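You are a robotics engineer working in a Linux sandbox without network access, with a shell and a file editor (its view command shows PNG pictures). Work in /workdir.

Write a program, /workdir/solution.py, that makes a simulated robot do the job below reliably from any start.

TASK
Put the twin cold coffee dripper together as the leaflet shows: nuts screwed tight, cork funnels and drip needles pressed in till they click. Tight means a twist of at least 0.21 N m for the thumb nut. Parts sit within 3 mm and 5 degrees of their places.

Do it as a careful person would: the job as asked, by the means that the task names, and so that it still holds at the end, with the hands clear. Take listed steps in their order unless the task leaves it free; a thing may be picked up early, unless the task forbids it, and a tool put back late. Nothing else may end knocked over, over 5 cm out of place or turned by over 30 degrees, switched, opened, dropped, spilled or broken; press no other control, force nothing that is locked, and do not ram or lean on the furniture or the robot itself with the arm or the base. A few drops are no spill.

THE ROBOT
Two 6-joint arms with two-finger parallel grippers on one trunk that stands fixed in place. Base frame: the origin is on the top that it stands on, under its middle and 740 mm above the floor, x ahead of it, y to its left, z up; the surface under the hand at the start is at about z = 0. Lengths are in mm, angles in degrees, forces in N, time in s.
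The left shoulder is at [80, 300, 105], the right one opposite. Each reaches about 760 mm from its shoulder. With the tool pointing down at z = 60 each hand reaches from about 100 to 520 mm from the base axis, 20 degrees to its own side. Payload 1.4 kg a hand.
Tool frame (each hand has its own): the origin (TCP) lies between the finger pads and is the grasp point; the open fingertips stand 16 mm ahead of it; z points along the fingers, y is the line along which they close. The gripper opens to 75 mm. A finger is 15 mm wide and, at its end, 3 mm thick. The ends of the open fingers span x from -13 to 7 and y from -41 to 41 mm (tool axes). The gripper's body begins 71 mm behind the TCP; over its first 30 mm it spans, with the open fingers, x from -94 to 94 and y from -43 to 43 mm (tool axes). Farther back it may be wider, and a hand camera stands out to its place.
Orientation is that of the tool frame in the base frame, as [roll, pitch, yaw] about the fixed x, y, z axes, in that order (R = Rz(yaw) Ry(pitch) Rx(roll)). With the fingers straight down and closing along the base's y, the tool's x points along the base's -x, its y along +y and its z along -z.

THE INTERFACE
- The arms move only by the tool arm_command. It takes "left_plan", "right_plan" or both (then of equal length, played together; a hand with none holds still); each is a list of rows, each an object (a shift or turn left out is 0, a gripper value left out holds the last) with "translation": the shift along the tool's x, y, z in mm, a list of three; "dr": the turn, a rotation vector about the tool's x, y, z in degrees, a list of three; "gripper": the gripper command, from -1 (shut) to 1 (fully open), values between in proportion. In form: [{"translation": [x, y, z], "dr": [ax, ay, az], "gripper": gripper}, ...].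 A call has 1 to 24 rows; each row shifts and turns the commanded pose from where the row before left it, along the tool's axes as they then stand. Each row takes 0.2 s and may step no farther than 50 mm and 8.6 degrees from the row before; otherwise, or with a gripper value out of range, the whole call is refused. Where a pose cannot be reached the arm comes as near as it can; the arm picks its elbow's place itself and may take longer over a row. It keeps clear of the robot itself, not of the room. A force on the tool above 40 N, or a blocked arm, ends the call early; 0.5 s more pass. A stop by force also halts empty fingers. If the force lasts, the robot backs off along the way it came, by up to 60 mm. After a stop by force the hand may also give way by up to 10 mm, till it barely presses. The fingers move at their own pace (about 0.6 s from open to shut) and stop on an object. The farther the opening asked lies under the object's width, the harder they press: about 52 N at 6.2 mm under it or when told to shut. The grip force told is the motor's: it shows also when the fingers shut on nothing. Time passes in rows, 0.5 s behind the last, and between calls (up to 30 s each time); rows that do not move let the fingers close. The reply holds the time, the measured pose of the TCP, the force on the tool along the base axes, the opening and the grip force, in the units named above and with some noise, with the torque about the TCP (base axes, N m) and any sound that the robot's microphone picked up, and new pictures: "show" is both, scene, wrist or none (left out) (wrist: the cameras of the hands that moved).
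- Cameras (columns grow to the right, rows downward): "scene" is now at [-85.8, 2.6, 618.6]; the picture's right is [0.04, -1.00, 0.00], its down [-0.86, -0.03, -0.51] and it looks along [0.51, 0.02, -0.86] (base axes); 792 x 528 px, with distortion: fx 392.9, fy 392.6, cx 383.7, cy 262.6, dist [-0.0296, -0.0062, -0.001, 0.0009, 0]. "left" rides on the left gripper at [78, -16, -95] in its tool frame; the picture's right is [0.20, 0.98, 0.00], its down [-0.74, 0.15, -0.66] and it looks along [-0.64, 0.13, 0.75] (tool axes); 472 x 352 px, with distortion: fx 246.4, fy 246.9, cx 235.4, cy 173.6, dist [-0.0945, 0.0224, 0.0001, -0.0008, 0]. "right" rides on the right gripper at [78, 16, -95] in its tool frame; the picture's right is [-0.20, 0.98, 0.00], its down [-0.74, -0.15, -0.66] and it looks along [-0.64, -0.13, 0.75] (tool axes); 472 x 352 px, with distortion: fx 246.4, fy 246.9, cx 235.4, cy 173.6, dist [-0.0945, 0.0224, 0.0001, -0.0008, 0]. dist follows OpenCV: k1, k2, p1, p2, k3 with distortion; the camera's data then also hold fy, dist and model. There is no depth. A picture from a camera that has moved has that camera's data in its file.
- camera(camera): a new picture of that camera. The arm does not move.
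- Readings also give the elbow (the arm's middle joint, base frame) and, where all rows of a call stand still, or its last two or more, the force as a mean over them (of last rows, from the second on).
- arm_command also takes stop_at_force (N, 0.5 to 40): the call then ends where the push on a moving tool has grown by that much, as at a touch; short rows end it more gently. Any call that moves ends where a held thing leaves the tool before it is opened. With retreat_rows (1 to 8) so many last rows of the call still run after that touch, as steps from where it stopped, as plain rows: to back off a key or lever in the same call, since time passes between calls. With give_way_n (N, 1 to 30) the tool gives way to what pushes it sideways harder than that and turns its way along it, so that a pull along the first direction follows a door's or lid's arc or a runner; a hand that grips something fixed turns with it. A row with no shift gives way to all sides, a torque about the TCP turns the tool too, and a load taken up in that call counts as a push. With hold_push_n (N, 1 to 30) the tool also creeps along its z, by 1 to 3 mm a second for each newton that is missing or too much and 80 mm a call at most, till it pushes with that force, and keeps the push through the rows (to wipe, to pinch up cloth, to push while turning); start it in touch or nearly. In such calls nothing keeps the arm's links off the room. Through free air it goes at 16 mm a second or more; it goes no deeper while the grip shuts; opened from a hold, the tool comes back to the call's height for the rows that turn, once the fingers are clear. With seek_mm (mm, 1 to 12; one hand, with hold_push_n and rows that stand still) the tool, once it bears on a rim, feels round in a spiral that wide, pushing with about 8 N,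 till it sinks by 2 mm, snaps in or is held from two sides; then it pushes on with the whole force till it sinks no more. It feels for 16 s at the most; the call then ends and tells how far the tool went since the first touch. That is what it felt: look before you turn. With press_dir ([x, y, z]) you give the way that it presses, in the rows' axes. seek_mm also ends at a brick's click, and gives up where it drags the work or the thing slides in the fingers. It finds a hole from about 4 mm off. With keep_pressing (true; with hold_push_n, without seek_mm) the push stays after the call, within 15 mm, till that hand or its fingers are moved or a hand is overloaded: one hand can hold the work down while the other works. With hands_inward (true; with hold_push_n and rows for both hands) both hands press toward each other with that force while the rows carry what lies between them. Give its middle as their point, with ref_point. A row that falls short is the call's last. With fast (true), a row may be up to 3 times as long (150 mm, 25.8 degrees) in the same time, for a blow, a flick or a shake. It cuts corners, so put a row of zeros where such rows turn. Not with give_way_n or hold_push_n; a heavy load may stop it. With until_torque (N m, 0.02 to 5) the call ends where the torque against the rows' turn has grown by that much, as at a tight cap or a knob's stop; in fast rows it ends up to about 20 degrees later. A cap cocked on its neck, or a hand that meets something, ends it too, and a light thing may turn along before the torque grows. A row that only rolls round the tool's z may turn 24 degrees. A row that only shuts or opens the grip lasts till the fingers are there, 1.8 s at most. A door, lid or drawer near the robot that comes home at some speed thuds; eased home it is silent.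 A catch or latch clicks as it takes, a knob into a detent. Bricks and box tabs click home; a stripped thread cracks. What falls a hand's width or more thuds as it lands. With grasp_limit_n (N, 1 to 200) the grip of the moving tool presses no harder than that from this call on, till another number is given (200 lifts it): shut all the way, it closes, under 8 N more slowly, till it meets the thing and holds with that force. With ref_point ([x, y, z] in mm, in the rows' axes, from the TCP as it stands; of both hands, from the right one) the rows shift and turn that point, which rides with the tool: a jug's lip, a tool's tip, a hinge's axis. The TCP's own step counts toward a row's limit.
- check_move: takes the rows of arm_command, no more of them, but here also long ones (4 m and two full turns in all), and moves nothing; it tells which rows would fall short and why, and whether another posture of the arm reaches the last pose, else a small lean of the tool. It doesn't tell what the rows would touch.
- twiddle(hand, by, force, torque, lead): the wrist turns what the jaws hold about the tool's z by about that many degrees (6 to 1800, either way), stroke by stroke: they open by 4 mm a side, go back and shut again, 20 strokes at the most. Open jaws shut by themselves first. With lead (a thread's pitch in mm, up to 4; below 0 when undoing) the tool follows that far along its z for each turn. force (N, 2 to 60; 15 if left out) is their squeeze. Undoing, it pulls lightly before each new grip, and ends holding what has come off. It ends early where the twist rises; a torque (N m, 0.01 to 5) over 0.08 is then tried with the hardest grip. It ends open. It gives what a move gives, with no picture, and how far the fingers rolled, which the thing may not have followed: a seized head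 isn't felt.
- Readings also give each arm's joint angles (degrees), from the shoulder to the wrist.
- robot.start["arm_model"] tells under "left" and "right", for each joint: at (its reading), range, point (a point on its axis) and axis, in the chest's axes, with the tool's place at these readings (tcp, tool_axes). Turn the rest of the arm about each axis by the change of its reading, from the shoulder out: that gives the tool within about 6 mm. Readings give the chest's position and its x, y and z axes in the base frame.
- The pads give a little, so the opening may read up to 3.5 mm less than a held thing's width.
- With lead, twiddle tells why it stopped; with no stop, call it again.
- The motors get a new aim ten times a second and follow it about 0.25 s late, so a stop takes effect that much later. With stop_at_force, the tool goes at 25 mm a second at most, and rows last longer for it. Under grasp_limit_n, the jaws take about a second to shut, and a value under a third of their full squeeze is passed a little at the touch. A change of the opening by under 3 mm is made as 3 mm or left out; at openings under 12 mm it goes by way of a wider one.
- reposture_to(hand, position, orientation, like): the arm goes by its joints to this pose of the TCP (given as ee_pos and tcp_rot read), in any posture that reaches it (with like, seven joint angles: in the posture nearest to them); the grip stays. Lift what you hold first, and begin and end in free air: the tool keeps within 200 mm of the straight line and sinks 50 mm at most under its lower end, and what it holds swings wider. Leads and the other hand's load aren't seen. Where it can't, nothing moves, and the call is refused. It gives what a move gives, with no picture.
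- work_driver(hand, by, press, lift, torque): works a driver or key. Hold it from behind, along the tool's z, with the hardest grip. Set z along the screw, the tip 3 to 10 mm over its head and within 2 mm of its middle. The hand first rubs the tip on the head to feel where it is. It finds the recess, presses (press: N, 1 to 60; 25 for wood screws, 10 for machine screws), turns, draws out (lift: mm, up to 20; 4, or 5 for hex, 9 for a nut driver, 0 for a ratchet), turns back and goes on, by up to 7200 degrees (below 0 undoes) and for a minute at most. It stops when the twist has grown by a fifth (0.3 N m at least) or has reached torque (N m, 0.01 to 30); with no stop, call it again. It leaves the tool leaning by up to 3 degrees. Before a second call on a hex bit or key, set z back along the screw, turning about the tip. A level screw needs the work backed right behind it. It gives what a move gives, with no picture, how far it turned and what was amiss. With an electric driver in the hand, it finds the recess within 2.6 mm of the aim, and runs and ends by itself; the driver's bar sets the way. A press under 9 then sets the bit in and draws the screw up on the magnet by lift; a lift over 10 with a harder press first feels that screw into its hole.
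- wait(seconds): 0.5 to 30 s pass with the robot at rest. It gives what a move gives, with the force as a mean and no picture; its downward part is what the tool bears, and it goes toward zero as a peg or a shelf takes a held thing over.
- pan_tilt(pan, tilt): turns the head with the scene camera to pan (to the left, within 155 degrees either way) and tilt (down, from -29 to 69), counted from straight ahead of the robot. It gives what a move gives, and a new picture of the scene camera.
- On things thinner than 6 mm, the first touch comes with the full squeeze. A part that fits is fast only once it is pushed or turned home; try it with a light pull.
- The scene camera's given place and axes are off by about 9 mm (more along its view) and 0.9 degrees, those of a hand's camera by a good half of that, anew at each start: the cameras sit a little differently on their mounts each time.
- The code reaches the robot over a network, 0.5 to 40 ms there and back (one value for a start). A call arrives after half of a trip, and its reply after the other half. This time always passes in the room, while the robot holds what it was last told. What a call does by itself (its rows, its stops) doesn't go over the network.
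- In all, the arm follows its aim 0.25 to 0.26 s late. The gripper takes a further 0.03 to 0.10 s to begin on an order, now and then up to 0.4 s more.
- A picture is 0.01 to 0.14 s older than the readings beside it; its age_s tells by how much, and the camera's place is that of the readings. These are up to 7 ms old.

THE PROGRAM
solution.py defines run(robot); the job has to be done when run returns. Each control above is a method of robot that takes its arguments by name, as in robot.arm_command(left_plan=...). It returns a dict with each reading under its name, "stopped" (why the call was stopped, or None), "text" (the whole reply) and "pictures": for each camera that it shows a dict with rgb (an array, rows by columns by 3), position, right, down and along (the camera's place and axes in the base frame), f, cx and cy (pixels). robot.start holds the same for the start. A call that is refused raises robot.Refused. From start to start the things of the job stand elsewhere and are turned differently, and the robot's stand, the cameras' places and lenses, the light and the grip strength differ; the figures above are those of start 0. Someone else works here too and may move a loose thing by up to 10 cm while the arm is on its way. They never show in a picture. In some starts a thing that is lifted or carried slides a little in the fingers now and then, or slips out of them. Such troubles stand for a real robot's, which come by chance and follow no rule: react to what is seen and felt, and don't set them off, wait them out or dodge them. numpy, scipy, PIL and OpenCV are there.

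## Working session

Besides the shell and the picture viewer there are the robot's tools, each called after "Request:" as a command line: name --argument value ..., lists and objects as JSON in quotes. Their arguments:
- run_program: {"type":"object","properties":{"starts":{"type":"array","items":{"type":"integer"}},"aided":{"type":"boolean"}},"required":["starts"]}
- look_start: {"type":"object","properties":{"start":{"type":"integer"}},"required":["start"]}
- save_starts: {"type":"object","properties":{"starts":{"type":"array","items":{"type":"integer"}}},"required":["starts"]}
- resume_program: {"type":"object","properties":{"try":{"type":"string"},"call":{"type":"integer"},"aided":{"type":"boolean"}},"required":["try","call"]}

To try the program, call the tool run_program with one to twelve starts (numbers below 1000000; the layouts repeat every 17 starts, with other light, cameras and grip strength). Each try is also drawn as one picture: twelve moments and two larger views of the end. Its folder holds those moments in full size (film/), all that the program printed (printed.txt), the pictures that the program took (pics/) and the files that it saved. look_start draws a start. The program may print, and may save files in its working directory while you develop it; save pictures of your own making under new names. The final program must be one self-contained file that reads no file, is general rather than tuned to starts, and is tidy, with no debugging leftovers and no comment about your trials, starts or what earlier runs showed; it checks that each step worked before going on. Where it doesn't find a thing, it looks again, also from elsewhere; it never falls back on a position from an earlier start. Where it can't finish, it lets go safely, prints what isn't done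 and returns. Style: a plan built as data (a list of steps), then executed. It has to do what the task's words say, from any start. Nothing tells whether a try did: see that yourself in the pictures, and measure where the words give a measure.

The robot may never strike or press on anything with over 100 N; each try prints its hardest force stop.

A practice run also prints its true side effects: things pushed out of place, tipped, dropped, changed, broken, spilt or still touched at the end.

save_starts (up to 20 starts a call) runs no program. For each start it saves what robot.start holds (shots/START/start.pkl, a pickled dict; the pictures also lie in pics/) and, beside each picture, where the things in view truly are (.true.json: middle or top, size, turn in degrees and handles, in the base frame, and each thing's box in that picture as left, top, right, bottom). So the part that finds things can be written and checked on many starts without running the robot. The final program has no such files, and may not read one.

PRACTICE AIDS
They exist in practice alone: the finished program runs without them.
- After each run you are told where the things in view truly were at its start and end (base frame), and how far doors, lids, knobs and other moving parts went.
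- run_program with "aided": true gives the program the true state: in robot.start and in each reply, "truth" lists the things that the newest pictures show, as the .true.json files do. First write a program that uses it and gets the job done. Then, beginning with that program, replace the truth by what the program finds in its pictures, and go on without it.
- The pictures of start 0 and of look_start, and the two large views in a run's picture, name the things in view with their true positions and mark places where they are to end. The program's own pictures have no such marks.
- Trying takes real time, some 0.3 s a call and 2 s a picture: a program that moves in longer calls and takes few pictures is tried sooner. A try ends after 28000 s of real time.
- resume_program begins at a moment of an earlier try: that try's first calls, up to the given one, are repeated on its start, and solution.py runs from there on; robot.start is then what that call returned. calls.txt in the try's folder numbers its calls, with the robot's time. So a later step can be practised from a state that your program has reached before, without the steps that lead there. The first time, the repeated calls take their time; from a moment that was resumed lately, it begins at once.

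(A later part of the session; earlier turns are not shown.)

```bash
cd /workdir && cat src/e_*.py src/f_*.py
```

```text
# ---------------------------------------------------------------------------
# Finding things in a picture by their colour and their edges
# ---------------------------------------------------------------------------
def ring(radius, *heights):
    return np.array([(radius * np.cos(a), radius * np.sin(a), z) for z in heights for a in np.arange(0, 2 * np.pi, 0.9)])


def strips(x, y, z):
    return np.array([(a, b, z) for a in (-x, x) for b in np.linspace(-y, y, 4)], float)


@dataclass(frozen=True)
class Look:
    """Points on a thing, and the colour that they show in the terms of View.colours()."""
    probes: np.ndarray
    colour: tuple
    spread: tuple
    brass: bool = False


BRASS_GLINT = (0.45, 0.08, 0.45), (0.25, 0.12, 0.25)
LOOKS = {
    "base": Look(strips(42, 132, 24), (-0.41, -0.01, -0.01), (0.15, 0.03, 0.03)),
    "shelf": Look(strips(24, 122, 10), (-0.38, 0.24, 0.17), (0.25, 0.07, 0.08)),
    "leg rack": Look(strips(28, 25, 18), (-0.20, 0.27, 0.44), (0.30, 0.06, 0.12)),
    "needle rack": Look(strips(9, 38, 24), (-0.17, 0.27, 0.43), (0.30, 0.06, 0.12)),
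    "leg": Look(ring(4, 35, 95), (-1.05, 0.32, 0.30), (0.45, 0.09, 0.10)),
    "needle": Look(ring(2, 78), (-0.90, 1.17, 0.14), (0.50, 0.35, 0.20)),
    "tank": Look(ring(18, 25, 75), (-0.75, -0.33, -0.29), (0.35, 0.12, 0.12)),
    "cork": Look(ring(19, 15), (0.07, 0.235, 0.435), (0.25, 0.05, 0.07)),
    "filter": Look(ring(16, 3), (-0.30, 0.23, 0.82), (0.35, 0.07, 0.25), brass=True),
    "nut": Look(ring(8, 15), (-0.20, 0.22, 0.87), (0.55, 0.08, 0.22), brass=True),
    "lid": Look(ring(19, 15), (-0.88, 0.02, 0.0), (0.35, 0.05, 0.05)),
    "cup": Look(ring(17, 30, 55), (-0.30, 0.008, 0.01), (0.70, 0.025, 0.035)),
    "flask": Look(ring(16, 12, 50), (-0.17, -0.038, 0.03), (0.25, 0.02, 0.025)),
}


def likeness(colours, kind):
    look = LOOKS[kind]
    shades = [(look.colour, look.spread)] + [BRASS_GLINT] * look.brass
    return np.exp(-0.5 * np.min([(((colours - np.float32(mean)) / np.float32(spread)) ** 2).sum(-1) for mean, spread in shades], 0))


def candidates(view, tint, kind, stance, places, tiles):
    """The best place in each tile of the picture for a thing in one stance, as (score, pose)."""
    probes = apply(stance, LOOKS[kind].probes)
    keep = np.flatnonzero(sum(sample(tint, view.project(places + probe)) for probe in probes[::3]) > 0.25 * len(probes[::3]))
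    colour = sample(tint, view.project(places[keep, None] + probes)).mean(1)
    keep, colour = keep[colour > 0.3], colour[colour > 0.3]
    found = []
    for tile in np.unique(tiles[keep]):
        here = tiles[keep] == tile
        spots = places[keep[here]]
        middle = spots.mean(0)
        thing = Thing(kind, shift(*middle) @ stance)
        spacing = max(thing.shape.extent / 14, 4 * norm(middle - view.eye) / view.focal[0])
        points, directions = thing.edges(view.eye, spacing)
        scores = view.fit_of(points + (spots - middle)[:, None], view.normals(points, directions)) * np.sqrt(colour[here])
        found.append((scores.max(), shift(*spots[scores.argmax()]) @ stance))
    return found


def refit(view, tint, thing, others, spread=4.0):
    """Move a thing onto its edges, and tell from 0 to 1 how well the picture bears it out; None if too little of it shows."""
    others = [other for other in others if other is not thing and not other.shape.clear]
    probes = LOOKS[thing.kind].probes
    shown = view.unhidden(apply(thing.pose, probes), others)
    if shown.mean() < 0.4 or len(view.visible_edges(thing, others)[0]) < 12:
        return None
    level = thing.foot[2]
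    align(view, [thing], others, shift(*thing.foot), [spread, spread, spread * thing.shape.extent / 60, 0, 0, 3 * (not thing.shape.round)],
          (4, 3, 2, 1.5), search=spread > 4)
    colour = sample(tint, view.project(apply(thing.pose, probes[shown]))).mean()
    credit = view.bears_out(thing, others) * max(colour, 0.12) ** 0.25  # in the hand's shadow the colour tells little
    sight = apply(thing.pose, probes.mean(0)) - view.eye
    thing.pose = shift(*sight * (level - thing.foot[2]) / min(sight[2], -50)) @ thing.pose
    return credit


def find(view, colours, kind, stances, wanted, others, most=6):
    """Things of a kind that the picture shows where wanted(places) holds, best first, as (credit, thing)."""
    view, tint, pixels = view.suited_to(kind), likeness(colours, kind), view.pixel_grid(2)
    found = []
    for stance in stances:
        middle = apply(stance, LOOKS[kind].probes.mean(0))
        places = view.on_level(pixels, middle[2]) - middle
        keep = on_table(places)
        keep[keep] = wanted(places[keep]) & view.shows(places[keep] + middle)
        found += candidates(view, tint, kind, stance, places[keep], (pixels[keep] // 48) @ [1, 100])
    things = []
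    for score, pose in sorted(found, key=lambda item: -item[0]):
        if len(things) < most and all(norm(pose[:3, 3] - thing.foot) > 15 for thing in things):
            things.append(Thing(kind, pose))
    return sorted([(refit(view, tint, thing, others) or 0.0, thing) for thing in things], key=lambda item: -item[0])


def pinpoint(views, thing, others):
    """The pose of a thing in terms of the arm that took some pictures of it, whose idea of the table's level may be off."""
    seen = copy(thing)

    def assign(values):
        seen.pose = thing.pose @ standing(*values)

    pairs = [(view.suited_to(thing.kind), seen) for view in views]
    values, _ = adjust(pairs, [other for other in others if other is not thing], assign, [3, 3, 1.5, 0.01 if thing.shape.round else 2], (4, 3, 2, 1.5))
    DEV("pinpoint", values)
    return seen.pose


# ---------------------------------------------------------------------------
# What stands where
# ---------------------------------------------------------------------------
# Things that lie ready in a fixed arrangement: the height at which each stands, and what it holds.
FIXTURES = {
    "base": (0, []),
    "shelf": (12, []),
    "leg rack": (0, [("leg", shift(0, side * 50, 4)) for side in (1, -1)]),
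    "needle rack": (0, [("needle", shift(0, side * 28, 8)) for side in (1, -1)]),
}
LOOSE_KINDS = ("tank", "cork", "filter", "lid", "flask", "cup", "nut")
SURE = {"cup": 0.46, "flask": 0.28, "tank": 0.42}  # credit from which a find counts, where it is less than usual
VIEW_WOBBLE = [0.6, 0.6, 0.6, 0.12, 0.12, 0.12]  # how far one view may be from what its carrier tells


def sure(kind):
    return SURE.get(kind, 0.58)


def vacant(places, things, gap):
    """Which places on the table are at least so far from the things."""
    free = np.ones(len(places), bool)
    for thing in things:
        free &= thing.distance(places * [1, 1, 0] + UP * (thing.foot[2] + 0.6 * thing.shape.height)) > gap
    return free


def fit_together(views, things, carriers, reaches, move_things=True):
    """Fit the errors of the cameras' carriers, and the places of the things, to all the views at once."""
    poses = [thing.pose for thing in things]
    freedoms = [[15, 15] + [2] * (not thing.shape.round) for thing in things] if move_things else []
    spreads = [carrier.ERROR_SPREAD for carrier in carriers] + [VIEW_WOBBLE] * len(views) + freedoms
    ends = np.cumsum([len(spread) for spread in spreads])
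    last = [None] * len(spreads)

    def assign(values):
        parts = np.split(values, ends[:-1])
        changed = [not np.array_equal(part, old) for part, old in zip(parts, last)]
        last[:] = parts
        for carrier, errors in zip(carriers, parts):
            carrier.errors = errors
        for k, view in enumerate(views, len(carriers)):
            if changed[k] or any(changed[:len(carriers)]):
                view.pose = view.carrier.camera(view.reading) @ nudge(parts[k])
        for k, (thing, pose, _) in enumerate(zip(things, poses, freedoms), len(carriers) + len(views)):
            if changed[k]:
                thing.pose = pose @ standing(*parts[k][:2], 0, *parts[k][2:])

    start = np.zeros(ends[-1])
    start[:ends[len(carriers) - 1]] = np.concatenate([carrier.errors for carrier in carriers])
    pairs = [(view, thing) for view in views for thing in things if len(view.visible_edges(thing, things)[0]) > 10]
    if pairs:
        adjust(pairs, things, assign, np.concatenate(spreads), reaches, start)


def overall_agreement(view, things, others):
    """The share of all the things' edges that a view bears out."""
    shares, counts = np.transpose([view.agreement(thing, others) for thing in things])
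    return shares @ counts / max(counts.sum(), 150)


def locate_camera(view, things, target, spread):
    """Correct the pose of a view by the things that it shows, which lie around a target."""
    poses = [thing.pose for thing in things]
    frame = shift(*target - view.eye) @ view.pose
    step, _ = align(view, things, things, frame, spread, (5, 4, 3, 2), search=True)
    for thing, pose in zip(things, poses):
        thing.pose = pose
    view.pose = inv(frame @ nudge(step) @ inv(frame)) @ view.pose


def calibrate(arm, views):
    """Set an arm's errors so that they explain where its camera was found to be."""
    def misfit(errors):
        arm.errors = errors
        offs = [difference(view.pose, arm.camera(view.reading), view.eye + 300 * view.pose[:3, 2]) for view in views]
        return np.r_[(np.array(offs) / [2, 2, 2, 0.5, 0.5, 0.5]).ravel(), errors / arm.ERROR_SPREAD]

    arm.errors = least_squares(misfit, arm.errors, max_nfev=8).x


def bare_table(view, things):
    """Which pixels show nothing but the table, and which tell nothing because something known is in front."""
    light, red, blue = cv2.split(cv2.GaussianBlur(view.colours(things), (0, 0), 1.5))
    odd = (np.abs(red) > 0.04) | (np.abs(blue) > 0.05) | (blue - red > 0.04) | (light < -0.7) | (light > 0.4)
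    odd |= norm(cv2.GaussianBlur(view.grain, (0, 0), 1.0), axis=2) > 0.5
    known = copy(view)
    known.masked = view.masked.copy()
    for thing in things + ROBOT_BODY[1:]:
        known.mask_hull(apply(thing.pose, thing.shape.surface), 7)
    covered = known.masked > 0
    wide = cv2.morphologyEx(np.uint8(~odd | covered), cv2.MORPH_OPEN, cv2.getStructuringElement(cv2.MORPH_ELLIPSE, (15, 15)))
    return (cv2.dilate(wide * ~covered, np.ones((5, 5))) > 0) & ~covered, covered


class Clutter:
    """Whatever else stands on the table: columns on the places that are not bare, as high as they could be."""

    CELL, CORNER, COUNT = 10.0, np.array([0.0, -900.0, 0.0]), (86, 181, 46)
    TALLEST = 190.0  # in the working area; behind it the leaflets rise higher, leaning back
    BACK, SLOPE = 510.0, 2.2

    def __init__(self, views, things):
        points = self.CORNER + self.CELL * np.moveaxis(np.indices(self.COUNT), 0, -1)
        clear, seen = np.zeros((2, *self.COUNT), bool)
        for view in views:
            bare, covered = bare_table(view, things)
            pixels, shown = view.project(points), view.shows(points)
            clear |= shown & (sample(np.float32(bare), pixels) > 0.5)
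            seen |= shown & (sample(np.float32(covered), pixels) < 0.5)
        x, height = points[:, :1, :1, 0], points[..., 2]
        taken = ndimage.binary_opening(seen[..., 0] & ~clear[..., 0] & (x[..., 0] > 50), np.ones((3, 3)))
        taken |= ndimage.binary_closing(taken, np.ones((1, 14))) & ~clear[..., 0] & (x[..., 0] > self.BACK)
        possible = taken[..., None] & ~clear & (height <= np.where(x > self.BACK, self.SLOPE * (x - self.BACK), self.TALLEST))
        solid = np.cumsum(possible[..., ::-1], -1)[..., ::-1] > 0
        self.field = self.CELL * (ndimage.distance_transform_edt(~solid) - ndimage.distance_transform_edt(solid))

    def near(self, points, reach):
        return points[..., 0] > 0

    def distance(self, points):
        index = np.moveaxis((points - self.CORNER) / self.CELL, -1, 0)
        return ndimage.map_coordinates(self.field, index, order=1, mode="nearest") - self.CELL / 2


class World:
    """The things on the table, as far as they have been seen."""

    def __init__(self):
        self.things = []
        self.hints = []  # (credit, thing) for places that deserve a closer look
        self.lost_at = None  # where the last thing went missing
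        self.overviews = []  # scene views from before anything was touched
        self.first_seen = []  # the things as they stood when they were found
        self.clutter = None
        self.fitted = {}  # by kind and place

    def of_kind(self, kind):
        return [thing for thing in self.things if thing.kind == kind]

    @property
    def base(self):
        return self.of_kind("base")[0]

    def seat(self, kind, place):
        return self.base.pose @ shift(0, place, SEATS[kind].height)

    def missing(self):
        return [kind for kind in LOOSE_KINDS if len(self.of_kind(kind)) < 2]

    def near_base(self, places, reach=500):
        return np.abs(apply(inv(self.base.pose), places)[..., 1]) < reach

    def add(self, thing):
        self.things.append(thing)
        self.first_seen.append(thing if thing.kind in FIXTURES else copy(thing))

    def lose(self, thing):
        DEV("lost", thing.kind, thing.foot)
        self.things.remove(thing)
        self.hints.append((2.0, thing))
        self.lost_at = thing.foot

    def map_clutter(self):
        self.first_seen = [copy(thing) for thing in self.first_seen]
        self.clutter = Clutter(self.overviews, self.first_seen)

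    def find_fixtures(self, view):
        """Add the fixtures that a scene view shows; tells whether all are known now."""
        colours = view.colours(self.things)
        for kind, (z, contents) in FIXTURES.items():
            if self.of_kind(kind):
                continue
            if kind == "base":
                yaws, wanted = np.arange(-45, 46, 3.0), on_table
            else:
                yaws = yaw_of(self.base.pose) + np.arange(-24, 25, 3.0)
                wanted = lambda places: self.near_base(places) & vacant(places, self.things, 15)
            finds = find(view, colours, kind, [standing(0, 0, z, yaw) for yaw in yaws], wanted, self.things, most=3)
            DEV("fixture", kind, [(score, thing.foot) for score, thing in finds])
            if not finds or finds[0][0] < 0.5:
                return False
            fixture = finds[0][1]
            for thing in [fixture] + [Thing(name, fixture.pose @ place) for name, place in contents]:
                self.add(thing)
            fit_together([view], self.things, [view.carrier], (3, 2, 1.5))
        return True

    def find_missing(self, view, strictness=1.0):
        """Add the loose things that a view shows and that are not known yet."""
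        colours = view.colours(self.things) if self.missing() else None
        for kind in self.missing():
            wanted = lambda places: self.near_base(places) & vacant(places, self.things + ROBOT_BODY, 12)
            for score, thing in find(view, colours, kind, [np.eye(4)], wanted, self.things):
                if not vacant(thing.foot[None], self.things, 12)[0]:
                    continue
                if score > strictness * sure(kind) and kind in self.missing():
                    DEV("found", kind, thing.foot, score)
                    self.add(thing)
                elif score > 0.65 * sure(kind):
                    self.hints.append((score / sure(kind), thing))

    def review(self, view, things):
        """Bring the places of things up to date with a view, and lose those that are gone; tells whether all were as known."""
        colours, as_known = view.colours(self.things), True
        for thing in things:
            trial = copy(thing)
            others = [other for other in self.things if other is not thing]
            if view.unhidden(apply(thing.pose, LOOKS[thing.kind].probes), others).mean() < 0.7:
                continue
            credit = refit(view.suited_to(thing.kind), likeness(colours, thing.kind), trial, others, spread=5)
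            DEV("review", thing.kind, thing.foot, trial.foot - thing.foot, credit)
            if credit is not None and credit > 0.6 * sure(thing.kind):
                as_known &= norm(trial.foot - thing.foot) < 8
                thing.pose = trial.pose
            elif credit is not None and credit < 0.4 * sure(thing.kind) and thing.kind in LOOSE_KINDS:
                as_known = False
                self.lose(thing)
        return as_known

    def next_look(self, kinds, views, tried):
        """Where to look for missing things: at the best hint, or where the views show least of the table."""
        self.hints = [(credit, thing) for credit, thing in self.hints if vacant(thing.foot[None], self.things, 12)[0]]
        wanted = [hint for hint in self.hints if hint[1].kind in kinds]
        if wanted:
            place = max(wanted, key=lambda hint: hint[0])[1].foot
            self.hints = [hint for hint in self.hints if norm(hint[1].foot - place) > 40]
            return place
        places = np.array([(x, y, 10) for x in range(30, 700, 20) for y in range(-780, 781, 20)], float)
        places = places[self.near_base(places, 420) & vacant(places, self.things + ROBOT_BODY, 20)]
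        looks = sum(view.unhidden(places, self.things) * min(1, 450 / norm(view.eye - places, axis=1).min()) for view in views)
        looks = looks + sum(norm(places - place, axis=1) < 70 for place in tried)
        need = np.exp(-3.0 * looks) * np.where(self.clutter.distance(places) > -25, 1, 0.02)
        if self.lost_at is not None:
            need *= 1 + 40 * np.exp(-(norm((places - self.lost_at)[:, :2], axis=1) / 120) ** 4)
        return places[(np.exp(-norm(places[:, None] - places, axis=2) / 60) @ need).argmax()]
```

```bash
cd /workdir && cat src/g_*.py src/h_*.py src/i_*.py
```

```text
# ---------------------------------------------------------------------------
# Choosing the arm, and the way it holds a part
# ---------------------------------------------------------------------------
ANY_TURN = tuple(range(-180, 180, 10))
HALF_TURN = (0, 180)


@dataclass(frozen=True)
class Hold:
    """How the fingers take a kind of part."""
    height: float  # of the pads on the part
    depth: float  # of that place beyond the TCP
    width: float
    opening: float  # before and after the grip
    lift: float  # how far the part comes straight up from where it lay
    leans: tuple  # of the fingers, the best first
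    turns: tuple = ANY_TURN  # about the upright, that leave the part the same
    heading: float = 0.0
    cant: float = 0.0  # by how much the part may hang askew above its place
    aside: float = -1.5  # of that place along the tool's x

    @property
    def pads(self):
        return np.array([self.aside, 0.0, self.depth])

    def grasp(self, lean):
        """The tool's pose in the part's frame."""
        return tool_pose((0, 0, self.height), self.heading, lean) @ shift(*-self.pads)


HOLDS = {
    "flask": Hold(60, 4, 53.5, 75, 30, (15, 22, 8, 30, 38, 45, 52)),
    "cork": Hold(12, 10, 54.5, 75, 25, (10, 4, 16, 22, 28, 34, 39)),
    "leg": Hold(102, 4, 15.5, 40, 22, (30, 24, 36, 18, 42, 48), HALF_TURN),
    "shelf": Hold(5, 10, 57.5, 75, 25, (25, 30, 20, 15, 10, 35), HALF_TURN, heading=90, cant=8),
    "nut": Hold(11, 10, 26.5, 46, 25, (22, 16, 28, 10, 34, 39)),
    "cup": Hold(56, 4, 53.5, 75, 30, (28, 22, 35, 16, 42, 50)),
    "filter": Hold(54, 9, 11, 34, 25, (35, 28, 42, 22, 50, 56)),
    "tank": Hold(62, 4, 55.5, 75, 25, (35, 42, 28, 50, 56)),
    "needle": Hold(81, 9, 11, 34, 30, (50, 46, 54, 58, 62, 66)),
    "lid": Hold(13, 10, 54.5, 75, 25, (42, 39, 45, 36)),
    "cork's top": Hold(17, 16.5, 26, 26, 18, (10, 4, 16, 22, 28), aside=4.5),  # the fingertips stand on it
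}
STAGING_LEANS = (10, 0, 20, -10, 30, -20, 38, -30, 46, 54)  # for moving a part to a handier place first


def raised(pose, height):
    return shift(z=height) @ pose


@dataclass(frozen=True)
class Berth:
    """A pose at which a part is taken or left, and what surrounds it there."""
    kind: str
    pose: np.ndarray
    lift: float  # how far the way up from there is straight
    obstacles: list
    clutter: Clutter
    close: list = ()  # things that the fingers are meant to come close to
    mates: list = None  # things that the part may touch as it is put there; None where it is only taken
    force: float = 0.0  # with which it is pressed home

    def way_up(self, arm, grasps):
        """Postures that lead up from here: straight up by the lift, then back along the fingers to a height for travelling."""
        hold = HOLDS[self.kind]
        heights = np.linspace(0, self.lift, int(self.lift / 9) + 2)
        straight = [arm.eased(raised(self.pose @ grasps, height), hold.cant * (height > 0), hold.pads) for height in heights]
        end = np.full(grasps.shape[:-2] + (6,), np.nan)
        for extra in (0, 10, -10, 20, -20, 30):
            high = arm.leaning_out(straight[-1], extra, hold.pads)
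            back = np.maximum(TRAVEL_ROOM[LOAD_HEIGHT] + hold.height - high[..., 2, 3], 25) / np.maximum(-high[..., 2, 2], 0.5)
            high[..., :3, 3] -= back[..., None] * high[..., :3, 2]
            joints = arm.joints_for(high)
            end = np.where((np.isnan(end[..., 0]) & (joint_margin(joints) > 3))[..., None], joints, end)
        postures = arm.joints_for(np.array(straight))
        return np.stack([*postures, *np.linspace(postures[-1], end, SLANT_STEPS + 1)[1:]], -2)

    def merits(self, arm, grasps):
        """How good each of some grasps, which differ by a turn about the upright, is; far below zero where it will not do."""
        ways = self.way_up(arm, grasps)
        pressing = ways[:, 0] + self.force * arm.give(ways[:, 0], HOLDS[self.kind].pads)
        margin = np.minimum(joint_margin(ways).min(1), joint_margin(pressing))
        merits, usable = np.full(len(ways), -999.0), margin > 2
        if usable.any():
            cargo = None if self.mates is None else apply(inv(grasps[0]), SHAPES[self.kind].surface)
            samples = ways[usable][:, [0, -SLANT_STEPS - 1, -4, -1]]
            clearance = Clearance(arm, self.obstacles, self.clutter, HOLDS[self.kind].opening, cargo, self.close, self.mates or ())
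            things, body, room, height, _ = clearance(samples).min(1).T
            gap = np.minimum(things, height + CLOSE_BONUS)
            awkward = np.abs(samples[:, 0, 4:]) @ [0.04, 0.03]
            merits[usable] = (np.minimum(margin[usable], 8) + np.minimum(gap, 14) + 0.5 * np.minimum(body - 20, 0) + 0.3 * np.minimum(room, 25)
                              + 0.3 * np.minimum(room, 0) - awkward - 500 * ((gap < 4) | (body < -7) | (room < -50)))
        return merits

    def best(self, arm, grasp):
        """The best way for an arm to turn a grasp about the upright: its merit, and the turned grasp."""
        grasps = turn(Z, np.array(HOLDS[self.kind].turns, float)) @ grasp
        merits = self.merits(arm, grasps)
        return merits.max(), grasps[merits.argmax()]


@dataclass(frozen=True)
class Carry:
    """One way to take a part so that it can be brought to another berth."""
    merit: float
    source: Berth
    arm: Arm
    grasp: np.ndarray


SLANT_STEPS = 5
FULL_MERIT, NO_MERIT = 29.5, -100.0  # of a berth that leaves nothing to be desired, and of one that will not do


def best_carry(sources, target, arms, leans=None):
    """The best way to bring one of the parts to the target, preferring the first arm; None where there is none."""
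    hold = HOLDS[target.kind]
    leans = leans or hold.leans
    options = sorted((0.25 * abs(lean - leans[0]) + 3 * rank, rank, lean) for rank in range(len(arms)) for lean in leans)
    best = Carry(NO_MERIT, None, None, None)
    for cost, rank, lean in options:
        if 2 * FULL_MERIT - cost < best.merit + 2:
            break
        place_merit, _ = target.best(arms[rank], hold.grasp(lean))
        for source in sources if place_merit + FULL_MERIT - cost > best.merit + 2 else ():
            pick_merit, grasp = source.best(arms[rank], hold.grasp(lean))
            if pick_merit + place_merit - cost > best.merit:
                best = Carry(pick_merit + place_merit - cost, source, arms[rank], grasp)
    return best if best.arm else None


# ---------------------------------------------------------------------------
# The plan
# ---------------------------------------------------------------------------
@dataclass(frozen=True)
class Seat:
    """Where a kind of part goes, with heights counted from the table or, for the way in, from the seat."""
    places: tuple  # distances to the left of the base's middle
    height: float
    rims: tuple  # where the part meets the rims that it has to pass
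    holder: str  # the part that it moves with
    play: float  # by how much it may stand off there
    beside: tuple = ()  # kinds of parts that the fingers come close to
    shove: float = 3.0  # N that may help it past a rim
    lead: float = 0.0  # by how much the hand's camera sees the place too near
    stop: float = 0.0  # where the fingers let go
    rest: float = 0.0  # where it then stays till it is fastened
    fastening: str = None  # the action that fastens it
    handle: str = None  # how it is held for that, if not as it is carried


STATIONS, POSTS = (STATION, -STATION), (POST, -POST)
STUD_HEIGHT = 130.0  # of the middle of a leg's stud over its foot
SEATS = {
    "flask": Seat(STATIONS, 19, (5,), "base", 0.8, shove=4, lead=0.7),
    "cork": Seat(STATIONS, 83.5, (7.5,), "flask", 0.3, ("flask",), stop=6, rest=6.5, fastening="press", handle="cork's top"),
    "leg": Seat(POSTS, 8, (16,), "shelf", 0.6, shove=6, lead=1.8),
    "shelf": Seat((0.0,), 126, (26,), "base", 2.0, ("leg",), shove=4, lead=-1.0),
    "nut": Seat(POSTS, 136, (16,), "leg", 0.2, ("shelf", "leg"), stop=6, rest=6, fastening="tighten"),
    "cup": Seat(STATIONS, 118, (18,), "shelf", 0.6, ("nut", "shelf")),
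    "filter": Seat(STATIONS, 140, (46,), "cup", 0.6, ("shelf", "cup"), lead=1.0),
    "tank": Seat(STATIONS, 179, (24, 7), "cup", 0.8, ("shelf", "filter", "cup")),
    "needle": Seat(STATIONS, 212, (62, 16), "tank", 0.3, ("cup", "tank"), shove=0, lead=0.5, rest=1, fastening="press"),
    "lid": Seat(STATIONS, 267, (34, 7.5), "tank", 0.4, ("needle", "tank"), stop=5),
}


@dataclass(frozen=True)
class Step:
    action: str  # a method of Job
    kind: str
    place: float

    @property
    def key(self):
        return self.kind, self.place

    def __str__(self):
        side = "left " if self.place > 0 else "right " if self.place < 0 else ""
        return f"{self.action} the {side}{self.kind}"


def build_plan():
    """The steps in the order of the leaflet."""
    return [Step(action, kind, place) for kind, seat in SEATS.items() for place in seat.places for action in ("fit", seat.fastening) if action]


class Sighting:
    """The dripper as a hand's camera sees it, with each part standing off its holder as the picture tells."""

    ARM_SPREAD = np.array([2.5, 2.5, 2, 0.35, 0.35, 0.35])

    def __init__(self, world, view, step):
        self.world, self.key = world, step.key
        self.frame = shift(*world.seat(*self.key)[:3, 3])
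        self.copies = {thing: copy(thing) for thing in world.things}
        self.parts = {key: thing for key, thing in world.fitted.items() if key[1] * step.place >= 0}
        self.fixtures = [thing for thing in world.things if thing.kind in ("base", "leg rack", "needle rack")]
        self.keys = list({*self.parts, self.key})
        plays = [SEATS[key[0]].play * (1 if key in self.parts else 0.3) for key in self.keys]
        shown, scene = [self.copies[thing] for thing in self.fixtures + list(self.parts.values())], list(self.copies.values())
        start, _ = align(view, shown, scene, self.frame, self.ARM_SPREAD, (4,), search=True)
        spread = np.r_[self.ARM_SPREAD, np.outer(plays, [1, 1, 0.15]).ravel()]
        pairs = [(view.suited_to(thing.kind), thing) for thing in shown]
        values, errors = adjust(pairs, scene, self.assign, spread, (5, 4, 3, 2, 1.5), np.r_[start, np.zeros(3 * len(plays))])
        self.credit = overall_agreement(view, shown, scene)
        DEV("locate", values[:6], self.credit, {key: offset[:2] for key, offset in self.offsets.items() if norm(offset) > 0.4})
        DEV("view", "seat", view, shown, scene)

    def assign(self, values):
        self.common = self.frame @ nudge(values[:6]) @ inv(self.frame)
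        self.offsets = dict(zip(self.keys, values[6:].reshape(-1, 3)))
        for thing in self.fixtures:
            self.copies[thing].pose = self.common @ thing.pose
        for key, thing in self.parts.items():
            motion = self.motion(*key)
            if thing.kind == "leg":  # its foot stays in the slot
                stud = thing.foot + STUD_HEIGHT * UP
                motion = nudge(np.r_[0, 0, 0, np.degrees(np.cross(UP, apply(motion, stud) - stud) / STUD_HEIGHT)], thing.foot)
            self.copies[thing].pose = self.common @ motion @ thing.pose

    def motion(self, kind, place):
        """How a part stands off from where it belongs on the base."""
        key = kind, place * (kind != "shelf")
        if key not in self.offsets:
            return np.eye(4)
        seat, (x, y, yaw) = self.world.seat(*key), self.offsets[key]
        return self.motion(SEATS[kind].holder, place) @ seat @ standing(x, y, 0, yaw) @ inv(seat)

    def seat(self):
        return self.common @ self.motion(*self.key) @ self.world.seat(*self.key)


# ---------------------------------------------------------------------------
# Getting about, and looking around
# ---------------------------------------------------------------------------
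class Workplace:
    """The robot at its table. One arm works at a time; the other is parked behind its shoulder."""

    def __init__(self, robot):
        self.robot, self.world = robot, World()
        self.arms = [Arm(robot, name) for name in SIDES]
        self.head = Head(robot, self.arms)

    @property
    def arm(self):
        return self.arms[0]

    def use(self, arm):
        if arm is not self.arm:
            self.park()
            self.arms.reverse()

    def park(self):
        self.go(PARKED[self.arm.side], rest=0)

    def clearance(self, arm, opening=FULL_OPENING):
        cargo = apply(arm.grip, arm.load.shape.surface) if arm.load else None
        obstacles = [thing for thing in self.world.things if thing is not arm.load]
        return Clearance(arm, obstacles, self.world.clutter, arm.opening if arm.load else max(opening, arm.opening), cargo)

    def go(self, posture, opening=None, **options):
        """Take the arm to a posture by a free way, halting briefly at each corner."""
        route = find_route(self.arm.aim, posture, self.clearance(self.arm, opening or 0))
        DEV("route", len(route), posture)
        self.arm.bias = np.zeros(6)
        return self.arm.follow(np.repeat(route, 2, 0)[:-1], opening, **options)

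    def go_and_look(self, posture, opening=None):
        return self.arm.view(self.go(posture, opening, rest=2, show="wrist"))

    def viewpoint(self, arm, target, distance, unlike=()):
        """The best posture from which a hand's camera sees a place, and its merit; unlike some postures, if they are given."""
        grids = np.meshgrid(np.arange(0, 360, 20.0), [35.0, 50.0, 65.0, 80.0], np.arange(0, 360, 30.0))
        azimuth, elevation, roll = (grid.ravel() for grid in grids)
        clearance = self.clearance(arm)
        for further in (0, 50, 100):
            cameras = shift(*target) @ turn(Z, azimuth) @ turn(Y, 90 + elevation) @ shift(z=-distance - further) @ turn(Z, roll) @ turn(X, -15)
            joints = arm.joints_for(cameras @ inv(arm.mount))
            merits = 0.5 * elevation - 0.03 * travel(joints, arm.aim) - 0.2 * further
            if len(unlike):
                merits += 0.6 * np.min([np.minimum(norm((joints - other)[:, 3:], axis=1), 70) for other in unlike], 0)
            usable = np.flatnonzero(joint_margin(joints) > 4)
            for k in usable[np.argsort(-merits[usable])]:
                hidden = any(thing.hides(target[None], cameras[k, :3, 3])[0] for thing in self.world.things + ROBOT_BODY
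                             if thing.distance(target) > 0)
                if not hidden and (clearance(joints[k]) > TRAVEL_ROOM + 15).all():
                    return merits[k], joints[k]
        return NO_MERIT, None

    def look_at(self, target, distance, unlike=()):
        """A picture of a place from the hand that is better placed for it; None where neither can get one."""
        options = [(*self.viewpoint(arm, target, distance, unlike), arm) for arm in self.arms]
        merit, posture, arm = max(options, key=lambda option: option[0])
        if posture is not None:
            self.use(arm)
            return self.go_and_look(posture, FULL_OPENING)

    def survey(self):
        """Find out where things are, and where the hands and cameras truly are."""
        world = self.world
        for arm in self.arms:
            mounted = arm.find_camera_mount(self.robot.start)
            arm.resync()
            arm.follow([np.r_[arm.aim[0], TRAVEL_POSTURE[1:]], np.r_[90 * arm.side, TRAVEL_POSTURE[1:]], PARKED[arm.side]], FULL_OPENING)
            if not mounted:
                arm.find_camera_mount(self.robot.camera(camera=arm.name))
        pan, tilt = self.robot.start["head pan, tilt"]
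        views = [self.head.look(pan + aside, tilt) for aside in (0, -35, 35)]
        overview = next((view for view in views if world.find_fixtures(view)), None)
        if overview is None:
            raise Trouble("the base, the shelf and the racks are not all to be seen")
        world.find_missing(overview)
        fit_together([overview], world.things, [self.head], (3, 2, 1.5))
        for view in views:
            if view is not overview:
                view.pose = self.head.camera(view.reading)
                locate_camera(view, world.things, world.base.foot, [2, 2, 2, 0.3, 0.3, 0.3])
                world.find_missing(view)
        world.overviews = views
        world.map_clutter()
        DEV("view", "overview", overview, world.things, world.things)
        close_ups = []
        for arm in sorted(self.arms, key=lambda arm: arm.side * world.base.foot[1]):
            self.use(arm)
            close_ups += self.calibration_views()
        fit_together([overview] + close_ups, world.things, [self.head, *self.arms], (4, 3, 2, 2, 1.5, 1.5))
        for view in views:
            if view is not overview:
                locate_camera(view, world.things, world.base.foot, [2, 2, 2, 0.3, 0.3, 0.3])
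        for view in close_ups:
            DEV("view", "calibration", view, world.things, world.things)
            world.find_missing(view)
        self.search(LOOSE_KINDS, views + close_ups)
        world.map_clutter()
        DEV("world", self)

    def calibration_views(self):
        """Calibrate the arm at work on three views of the base from different sides."""
        arm, things, target = self.arm, self.world.things, self.world.base.foot + 20 * UP
        views, tried = [], []
        for distance in (340, 300, 260, 320, 280, 340):
            _, posture = self.viewpoint(arm, target, distance, tried)
            if posture is None:
                continue
            tried.append(posture)
            view = self.go_and_look(posture)
            locate_camera(view, things, target, [9, 9, 6, 1.5, 1.5, 1.5] if views else [26, 26, 14, 4, 4, 4])
            DEV("calibration", arm.name, overall_agreement(view, things, things))
            if overall_agreement(view, things, things) > 0.3:
                views.append(view)
                calibrate(arm, views)
            if len(views) == 3:
                return views
        raise Trouble(f"the {arm.name} hand's camera does not make out the base")

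    def search(self, kinds, views=()):
        """Look around with the hands' cameras for the missing things of some kinds."""
        views, tried = list(views), []
        for _ in range(16):
            missing = [kind for kind in self.world.missing() if kind in kinds]
            if not missing:
                return
            tried.append(self.world.next_look(missing, views, tried) * [1, 1, 0] + 15 * UP)
            DEV("search", missing, tried[-1])
            view = self.look_at(tried[-1], 230, [view.reading for view in views[-2:] if view.carrier in self.arms])
            if view:
                self.world.find_missing(view)
                DEV("view", "search", view, self.world.things, self.world.things)
                views.append(view)
```

```bash
cd /workdir && head -c 29000 src/j_*.py
```

```text
# ---------------------------------------------------------------------------
# Handling the parts
# ---------------------------------------------------------------------------
HOVER = 10.0  # height over a rim from which the hand looks before it goes in
PRESSING_FORCES = (19, 19, 19, 22, 22, 26, 26, 30)  # N, one after the other
PRELOAD = 12.0  # N with which a press begins
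THREAD_TURNS, THREAD_PITCH = 6.0, 1.0
TIGHT_TWIST = 0.30  # N m; safely over what is asked, and under that at which the fingers slip
LEAST_TWIST = 0.25  # as the mean of many readings, where the fingers do slip
SEAT_TOLERANCE = np.array([4.5, 4.5, 3.5, 4, 4, 9])  # by how much a part may seem to be off its place


def spiral(count):
    """Offsets along and across the camera's view that cover ever more ground around the middle."""
    return [np.sqrt(k) * np.array([1.4 * np.cos(2.4 * k), 0.8 * np.sin(2.4 * k), 0]) for k in range(count)]


def clearly_better(view, thing, rival, others):
    return view.bears_out(thing, others) > 1.15 * view.bears_out(rival, others) + 0.03


class Job(Workplace):
    """The steps of the plan."""

    def __init__(self, robot):
        super().__init__(robot)
        self.way_out = []  # postures that lead back up from where the hand has gone down
        self.turned = {}  # degrees by which each nut has been screwed down
        self.fastened = set()  # the parts that have clicked or are tight

    # -- places ---------------------------------------------------------------

    def seat_pose(self, step):
        return self.world.seat(*step.key)

    def beside(self, step):
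        return [thing for (kind, place), thing in self.world.fitted.items() if kind in SEATS[step.kind].beside and place * step.place >= 0]

    def seat_berth(self, step):
        seat, world = SEATS[step.kind], self.world
        assembly = [world.base, *world.fitted.values()]
        obstacles = [thing for thing in world.things if thing.kind != step.kind or thing in assembly]
        return Berth(step.kind, raised(self.seat_pose(step), seat.stop), seat.rims[0] + HOVER - seat.stop, obstacles, world.clutter,
                     self.beside(step), assembly)

    def sources(self, kind):
        world = self.world
        return [Berth(kind, thing.pose, HOLDS[kind].lift, world.things, world.clutter, [thing])
                for thing in world.of_kind(kind) if thing not in world.fitted.values()]

    def free_spots(self, kind):
        """Berths on the bare table, the roomiest first."""
        world = self.world
        obstacles = [thing for thing in world.things if thing is not self.arm.load]
        places = np.array([(x, y, 0) for x in range(140, 500, 20) for y in range(-600, 601, 20)], float)
        room = np.min([thing.distance(places + 10 * UP) for thing in obstacles + ROBOT_BODY + [world.clutter]], 0)
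        room[~world.near_base(places, 380)] = 0
        while room.max() > 50:
            place = places[room.argmax()]
            room[norm(places - place, axis=1) < 50] = 0
            yield Berth(kind, shift(*place) @ turn(Z, yaw_of(world.base.pose)), HOLDS[kind].lift, obstacles, world.clutter, mates=[])

    # -- going down to a berth and back up --------------------------------------

    def descend(self, way):
        """From the top of a way up to where it becomes straight, and a picture from there."""
        self.way_out = way
        return self.arm.view(self.arm.follow(way[:-SLANT_STEPS - 2:-1], rest=2, show="wrist"))

    def leave(self):
        """Back up to the height for travelling, and a picture from there."""
        arm, way = self.arm, self.way_out
        self.way_out = []
        nearest = norm(arm.tool(way)[:, :3, 3] - arm.tool()[:3, 3], axis=1).argmin()
        return arm.view(arm.follow(way[min(nearest + 1, len(way) - 1):] + arm.bias, rest=2, show="wrist"))

    def steer(self, poses, **options):
        """Move the load through nearby poses."""
        return self.arm.glide(self.holding(np.array(poses)), **options)

    def holding(self, poses):
        arm = self.arm
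        return arm.eased(poses @ inv(arm.grip), HOLDS[arm.load.kind].cant, arm.grip[:3, 3])

    def height_over(self, goal):
        return self.arm.load.foot[2] - goal[2, 3]

    # -- taking -----------------------------------------------------------------

    def fetch(self, target):
        """Take up a part in such a way that it can be brought to the target."""
        for attempt in range(8):
            if not self.sources(target.kind):
                self.search([target.kind])
            sources = self.sources(target.kind)
            if not sources:
                raise DeadEnd(f"no {target.kind} is to be found")
            carry = best_carry(sources, target, self.arms)
            if carry is None or carry.merit < 10:
                carry = self.stage(sources, target, carry)
            if carry and self.take(carry, look_around=attempt < 3):
                return
            self.search(LOOSE_KINDS if attempt < 3 else [target.kind])
        raise Trouble(f"the {target.kind} is not where it seemed to be")

    def stage(self, sources, target, direct):
        """Move an awkwardly placed part to a free spot, unless the direct way, which is then returned, is no worse."""
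        for spot in self.free_spots(target.kind) if target.kind in LOOSE_KINDS else ():
            onward = best_carry([replace(spot, mates=None)], target, self.arms)
            carry = onward and onward.merit > 35 and best_carry(sources, spot, self.arms, STAGING_LEANS)
            if carry and not (direct and direct.merit > carry.merit - 15):
                DEV("stage", spot.pose[:3, 3], carry.merit)
                if self.take(carry, look_around=True):
                    self.set_down(spot)
                return None
            if carry:
                break
        if direct is None:
            raise Trouble(f"neither hand can get at the {target.kind}")
        return direct

    def take(self, carry, look_around):
        """Take up a part; tells whether things were as expected, and it did."""
        self.use(carry.arm)
        arm, world, thing = self.arm, self.world, carry.source.close[0]
        hold = HOLDS[thing.kind]
        DEV("take", thing.kind, thing.foot, arm.name, carry.merit, 180 - tilt_of(carry.grasp), heading_of(thing.pose @ carry.grasp))
        views = [self.go_and_look(carry.source.way_up(arm, carry.grasp)[-1], hold.opening)]
        near = [other for other in world.things if other.kind in LOOSE_KINDS and other not in world.fitted.values()
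                and other is not thing and look_around and norm(other.foot - thing.foot) < 200]
        as_known = world.review(views[0], [thing] + near)
        DEV("view", "approach", views[0], [thing] + near, world.things)
        if as_known:
            views.append(self.descend(replace(carry.source, pose=thing.pose).way_up(arm, carry.grasp)))
            as_known = world.review(views[1], [thing])
            if not as_known:
                DEV("view", "look", views[1], [thing], world.things)
                views.append(self.leave())
        if not as_known:
            world.find_missing(views[-1])
            return False
        pose = pinpoint(views, thing, world.things)
        DEV("view", "look", views[1], [Thing(thing.kind, pose)], [other for other in world.things if other is not thing])
        DEV("truth", arm, Thing(thing.kind, pose))
        self.way_out = replace(carry.source, pose=pose).way_up(arm, carry.grasp)
        tool = pose @ carry.grasp
        arm.glide(arm.eased(np.array([raised(tool, height) for height in np.linspace(hold.lift, 1, 4)[1:]]), hold.cant, hold.pads))
        arm.settle(tool)
        self.close_on(thing.kind)
        slip = difference(inv(arm.tool()) @ pose, inv(carry.grasp), hold.pads)
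        arm.load, arm.grip = thing, nudge(slip * [1, 0, 1, 0, 1, 0], hold.pads) @ inv(carry.grasp)
        DEV("gripped", arm.opening, slip)
        if thing.kind == "shelf" and not world.of_kind("shelf rest"):
            world.things.append(Thing("shelf rest", thing.pose @ shift(z=-FIXTURES["shelf"][0])))
        self.check_load(self.leave())
        return True

    def check_load(self, view):
        """Make sure that the part is still between the fingers, and see whether it has slid."""
        arm, thing = self.arm, self.arm.load
        hold, view = HOLDS[thing.kind], view.suited_to(thing.kind)
        if abs(arm.opening - hold.width) > 5:
            raise Trouble(f"the {thing.kind} has left the fingers")
        frame, others = arm.tool() @ shift(*hold.pads), [other for other in self.world.things if other is not thing]
        steady, slid = copy(thing), copy(thing)
        align(view, [steady], others, frame, [0.7, 0.5, 0.7, 0.5, 1, 0.5], (2, 1.5, 1.5))
        align(view, [slid], others, frame, [3, 0.5, 3, 0.5, 5, 0.5], search=True)
        DEV("inhand", *[x for t in (steady, slid) for x in (difference(inv(frame) @ t.pose, inv(frame) @ thing.pose, np.zeros(3)), view.bears_out(t, others))])
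        DEV("truth", arm, thing)
        if clearly_better(view, slid, steady, others):
            DEV("SLID", slid.foot - thing.foot)
            thing.pose, arm.grip = slid.pose, inv(arm.tool()) @ slid.pose
        DEV("view", "inhand", view, [thing], others)

    # -- putting ----------------------------------------------------------------

    def bring(self, berth):
        """Carry the load to just above a berth. Returns its turn there, and a picture."""
        arm = self.arm
        merit, grasp = berth.best(arm, inv(arm.grip))
        DEV("bring", merit, heading_of(berth.pose @ grasp))
        if merit < NO_MERIT:
            raise Trouble(f"the {berth.kind} cannot be brought there as it is held")
        spin = grasp @ arm.grip
        self.check_load(self.go_and_look(berth.way_up(arm, grasp)[-1]))
        view = self.descend(berth.way_up(arm, spin @ inv(arm.grip)))
        self.check_load(view)
        return spin, view

    def set_down(self, spot):
        spin, _ = self.bring(spot)
        goal = spot.pose @ spin
        self.lower(goal, -2, 3, 0)
        self.let_go(standing(*self.arm.load.foot[:2], 0, yaw_of(goal)))
        self.leave()

    def let_go(self, pose):
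        thing, self.arm.load = self.arm.load, None
        thing.pose = pose
        self.release(HOLDS[thing.kind].opening)

    def release(self, opening):
        """Take the strain off the arm, then open the fingers."""
        self.arm.follow([self.arm.joints], rest=0)
        self.arm.follow([self.arm.aim], opening=opening, rest=3)

    def poise(self, pose, tolerance=0.9):
        """Bring the load to rest at a pose, always coming from above so that the joints' friction acts alike."""
        arm = self.arm
        for _ in range(5):
            self.steer([raised(pose, height) for height in (5.5, 5.5, 2.5, 0)])
            error = arm.load.foot - pose[:3, 3]
            good = norm(error[:2]) < tolerance and abs(error[2]) < 3.5
            DEV("poise", error)
            arm.learn_bias(self.holding(pose), 0.3 if good else 0.7)
            if good:
                return

    def lower(self, goal, end, enough, shove):
        """Lower the load to a height over a pose, with a push if it sticks; tells whether it came down far enough."""
        arm, start = self.arm, self.height_over(goal)
        if start > end + 2:
            self.steer([raised(goal, height) for height in np.linspace(start, end, int((start - end) / 4) + 2)[1:]])
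        if shove and self.height_over(goal) > enough:
            DEV("shove", shove, self.height_over(goal))
            joints = arm.joints_for(self.holding(raised(goal, end + 2)))
            arm.follow([joints + arm.bias + shove * arm.give(joints, arm.grip[:3, 3])], rest=0)
        DEV("lower", difference(arm.load.pose, goal, arm.load.foot), end, enough)
        return self.height_over(goal) < enough

    def pass_rim(self, goal, rim, end, shove):
        """Try to bring the load past a rim and on down to a height; tells whether it went in."""
        self.poise(raised(goal, rim + 5))
        if rim - end > 6:
            if not self.lower(goal, rim - 6, rim - 3.5, shove):
                return False
            goal = shift(*(self.arm.load.foot - goal[:3, 3]) * [0.5, 0.5, 0]) @ goal
        return self.lower(goal, end - 2, end + 3, shove)

    def rise(self, goal, height):
        """Bring the load back up to a height over a pose, and take a picture from there."""
        heights = np.linspace(self.height_over(goal), height, int(abs(height - self.height_over(goal)) / 8) + 2)
        return self.arm.view(self.steer([raised(goal, height) for height in heights], rest=1, show="wrist"))

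    def fit(self, step):
        """Put a part in its place."""
        seat = SEATS[step.kind]
        if step.key in self.world.fitted:
            return
        if not self.arm.load:
            self.fetch(self.seat_berth(step))
        arm, thing = self.arm, self.arm.load
        spin, view = self.bring(self.seat_berth(step))
        arm.clicked = False
        for rim, end in zip(seat.rims, [rim + HOVER for rim in seat.rims[1:]] + [seat.stop]):
            for offset in spiral(8):
                goal = Sighting(self.world, view, step).seat() @ spin
                DEV("goal", offset, difference(goal, self.seat_pose(step) @ spin, goal[:3, 3]))
                goal = shift(*apply(turn(Z, heading_of(arm.tool())), offset + [seat.lead, 0, 0])) @ goal
                if self.pass_rim(goal, rim, end, seat.shove):
                    break
                view = self.rise(goal, rim + HOVER)
                self.check_load(view)
            else:
                raise Trouble(f"the {step.kind} does not go in")
            if end > seat.stop:
                view = arm.view()
                self.check_load(view)
        self.world.fitted[step.key] = thing
        self.turned[thing] = 0.0
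        if arm.clicked:
            self.fastened.add(thing)
        self.let_go(raised(self.seat_pose(step), seat.rest * (not arm.clicked)) @ spin)
        self.verify(self.leave(), step)

    def verify(self, view, step):
        """Make sure by a picture that a part sits in its place; if it does not, it counts as a loose part again."""
        world = self.world
        thing = world.fitted.pop(step.key)
        sighting = Sighting(world, view, step)
        expected = sighting.seat() @ inv(self.seat_pose(step)) @ thing.pose
        view, others = view.suited_to(thing.kind), [seen for other, seen in sighting.copies.items() if other is not thing]
        seated, astray = Thing(thing.kind, expected), Thing(thing.kind, expected)
        align(view, [seated], others, expected, [1.5, 1.5, 1.5, 1, 1, 0], search=True)
        off, _ = align(view, [astray], others, expected, [3, 3, 6, 4, 4, 0], search=True)
        DEV("VERIFY", str(step), off, view.bears_out(seated, others), view.bears_out(astray, others))
        DEV("view", "verify", view, [astray], others)
        DEV("truth", self.arm, thing)
        if clearly_better(view, astray, seated, others) and (np.abs(off) > SEAT_TOLERANCE).any():
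            thing.pose = thing.pose @ nudge(off)
            raise Trouble(f"the {thing.kind} sits askew")
        if view.bears_out(seated, others) < 0.2:
            world.lose(thing)
            raise Trouble(f"the {thing.kind} is not in its place")
        world.fitted[step.key] = thing

    # -- fastening --------------------------------------------------------------

    def fastening_berth(self, step, force=0.0):
        world, thing = self.world, self.world.fitted[step.key]
        return Berth(SEATS[step.kind].handle or step.kind, shift(*thing.foot) @ turn(Z, yaw_of(world.base.pose)), 18,
                     world.things, world.clutter, [thing] + self.beside(step), force=force)

    def approach(self, step, berth, arm, grasp):
        """Bring the hand down to a part that is in its place; returns its berth as the camera sees it."""
        self.use(arm)
        way = berth.way_up(arm, grasp)
        self.go(way[-1], HOLDS[berth.kind].opening)
        seen = Sighting(self.world, self.descend(way), step).seat()
        berth = replace(berth, pose=seen @ inv(self.seat_pose(step)) @ berth.pose)
        self.way_out = berth.way_up(arm, grasp)
        arm.glide([raised(berth.pose, height) @ grasp for height in (10, 5, 1)])
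        arm.settle(berth.pose @ grasp)
        return berth

    def close_on(self, kind):
        arm = self.arm
        arm.follow([arm.aim], opening=0, rest=4)
        if abs(arm.opening - HOLDS[kind].width) > 4:
            arm.shunned.append(arm.joints)
            raise Trouble(f"the fingers did not close on the {kind}")

    def press(self, step):
        """Press a part in till it clicks."""
        self.fit(step)
        thing = self.world.fitted[step.key]
        if thing in self.fastened:
            return
        berth = self.fastening_berth(step, PRESSING_FORCES[3])
        hold, carry = HOLDS[berth.kind], best_carry([berth], berth, self.arms)
        if carry is None:
            raise Trouble(f"neither hand can press the {step.kind}")
        self.approach(step, berth, carry.arm, carry.grasp)
        if hold.width < hold.opening:
            self.close_on(berth.kind)
        arm, start = self.arm, self.arm.joints
        with suppress(Trouble):  # under this strain the arm may count as blocked; the click alone tells
            self.bear_down(hold.pads)
        if arm.clicked:
            self.fastened.add(thing)
            thing.pose = self.seat_pose(step)
        arm.resync(arm.joints_for(blend(arm.tool(start), arm.tool(), 0.5)))
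        self.release(hold.opening)
        view = self.leave()
        if thing not in self.fastened:
            arm.shunned.append(start)
            self.verify(view, step)
            raise Trouble(f"the {step.kind} did not click")

    def bear_down(self, point):
        """Press straight down with a point of the tool, ever harder, till something clicks."""
        arm, start = self.arm, self.arm.joints
        give, arm.clicked = arm.give(start, point), False
        arm.follow([start + share * PRELOAD * give for share in (0.5, 0.5, 1)], rest=0)
        way, spin = (give @ arm.jacobian(start, point)).reshape(2, 3) @ link_poses(arm.aim, arm.side)[-1][:3, :3]
        for force in PRESSING_FORCES:
            if not arm.clicked:
                arm.command([{"dr": (0.7 * spin).tolist()}] * 3, hold_push_n=force, press_dir=(way / norm(way)).tolist())
                DEV("press", force, apply(arm.tool(), point) - apply(arm.tool(start), point))

    def best_stroke(self, berth):
        """The arm and the grasp for the longest clockwise stroke about a nut, and its length."""
        turns, options = np.arange(350, -1, -10.0), []
        for rank, arm in enumerate(self.arms):
            for lean in HOLDS["nut"].leans[:4]:
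                grasps = turn(Z, turns) @ HOLDS["nut"].grasp(lean)
                merits = berth.merits(arm, grasps)
                for steps in range(4, 15):
                    worst = np.min([np.roll(merits, -k) for k in range(steps + 1)], 0)
                    options.append((4 * steps + worst.max() - 6 * rank - 0.3 * abs(lean - 22), arm, grasps[worst.argmax()], 10.0 * steps))
        merit, arm, grasp, stroke = max(options, key=lambda option: option[0])
        if merit < NO_MERIT:
            raise Trouble("neither hand can turn the nut")
        DEV("stroke", arm.name, merit, 180 - tilt_of(grasp), heading_of(grasp), stroke)
        return arm, grasp, stroke

    def tighten(self, step):
        """Screw a nut down stroke by stroke, till the wrist feels that it is tight."""
        self.fit(step)
        nut, hold, berth = self.world.fitted[step.key], HOLDS["nut"], self.fastening_berth(step)
        if nut in self.fastened:
            return
        arm, grasp, stroke = self.best_stroke(berth)
        berth = self.approach(step, berth, arm, grasp)
        seat = raised(berth.pose, -self.nut_height(nut))

        def swing(start, end, pace, opening, pause, rest):
            """Set the fingers, wait so many rows for them, and turn the hand about the nut."""
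            angles = np.linspace(start, end, int(np.ceil(abs(end - start) / pace)) + 1)[1:]
            aims = arm.joints_for(raised(seat, self.nut_height(nut) - 0.5) @ turn(Z, -angles) @ grasp) + arm.bias
            arm.send([arm.aim] * pause + [*aims] + [aims[-1]] * rest, {0: opening}, fast=True)

        idle, twists, angle = [0.055], [0.0], 0.0  # idle: the twists that the joints' friction alone shows
        limit = max(self.turned[nut], 360 * THREAD_TURNS) + 400
        while nut not in self.fastened and self.turned[nut] < limit:
            if angle > stroke - 5:
                swing(angle, 0, 23, hold.opening - 6, 2, 1)
                angle = 0.0
            free = 360 * THREAD_TURNS - 120 - self.turned[nut]
            by = min(stroke - angle, free if free > 24 else 24 if twists[-1] < 0.07 else 9 if twists[-1] < 0.18 else 5)
            swing(angle, angle + by, 17, 0, 0 if angle else 3, 2)
            angle, self.turned[nut] = angle + by, self.turned[nut] + by
            nut.pose = raised(self.seat_pose(step), self.nut_height(nut))
            if abs(arm.opening - hold.width) > 4:
                raise Trouble("the fingers lost the nut")
            if free > 24:
                idle.append(arm.twist)
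            twists.append(arm.twist - np.median(idle))
            DEV("twist", self.turned[nut], twists[-1], arm.aim - arm.joints, arm.reply[f"{arm.name}_moment"], arm.opening)
            if twists[-1] > TIGHT_TWIST or np.mean(twists[-8:]) > LEAST_TWIST:
                self.fastened.add(nut)
        self.way_out = replace(berth, pose=seat).way_up(arm, turn(Z, -angle) @ grasp)
        arm.follow([arm.aim], opening=hold.opening, rest=3)
        view = self.leave()
        if nut not in self.fastened:
            self.verify(view, step)
            raise Trouble("the nut does not get tight")

    def nut_height(self, nut):
        return THREAD_PITCH * max(0.0, THREAD_TURNS - self.turned[nut] / 360)

    # -- when things go wrong -----------------------------------------------------

    def recover(self):
        """Relax the arm and bring it up into free air, with whatever it still holds."""
        arm = self.arm
        arm.resync()
        if arm.load and abs(arm.opening - HOLDS[arm.load.kind].width) > 5:
            self.world.lose(arm.load)
            arm.load = None
        if not arm.load:
            arm.follow([arm.aim], opening=min(FULL_OPENING, max(arm.opening + 16, 34)), rest=3)
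        if len(self.way_out):
            self.leave()

    def attempt(self, step, tries=8):
        for number in range(1, tries + 1):
            try:
                if number > 1:
                    self.recover()
                DEV("step", self, step)
                return getattr(self, step.action)(step)
            except Trouble as trouble:
                DEV("TROUBLE", str(step), trouble)
                if number == tries or isinstance(trouble, DeadEnd):
                    raise

    def withdraw(self):
        """Put down what is still in the hand, and get the hands clear."""
        for _ in range(3):
            with suppress(Trouble):
                self.recover()
                arm = self.arm
                for spot in self.free_spots(arm.load.kind) if arm.load else ():
                    if arm.load and spot.best(arm, inv(arm.grip))[0] > NO_MERIT:
                        self.set_down(spot)
                return self.park()
```

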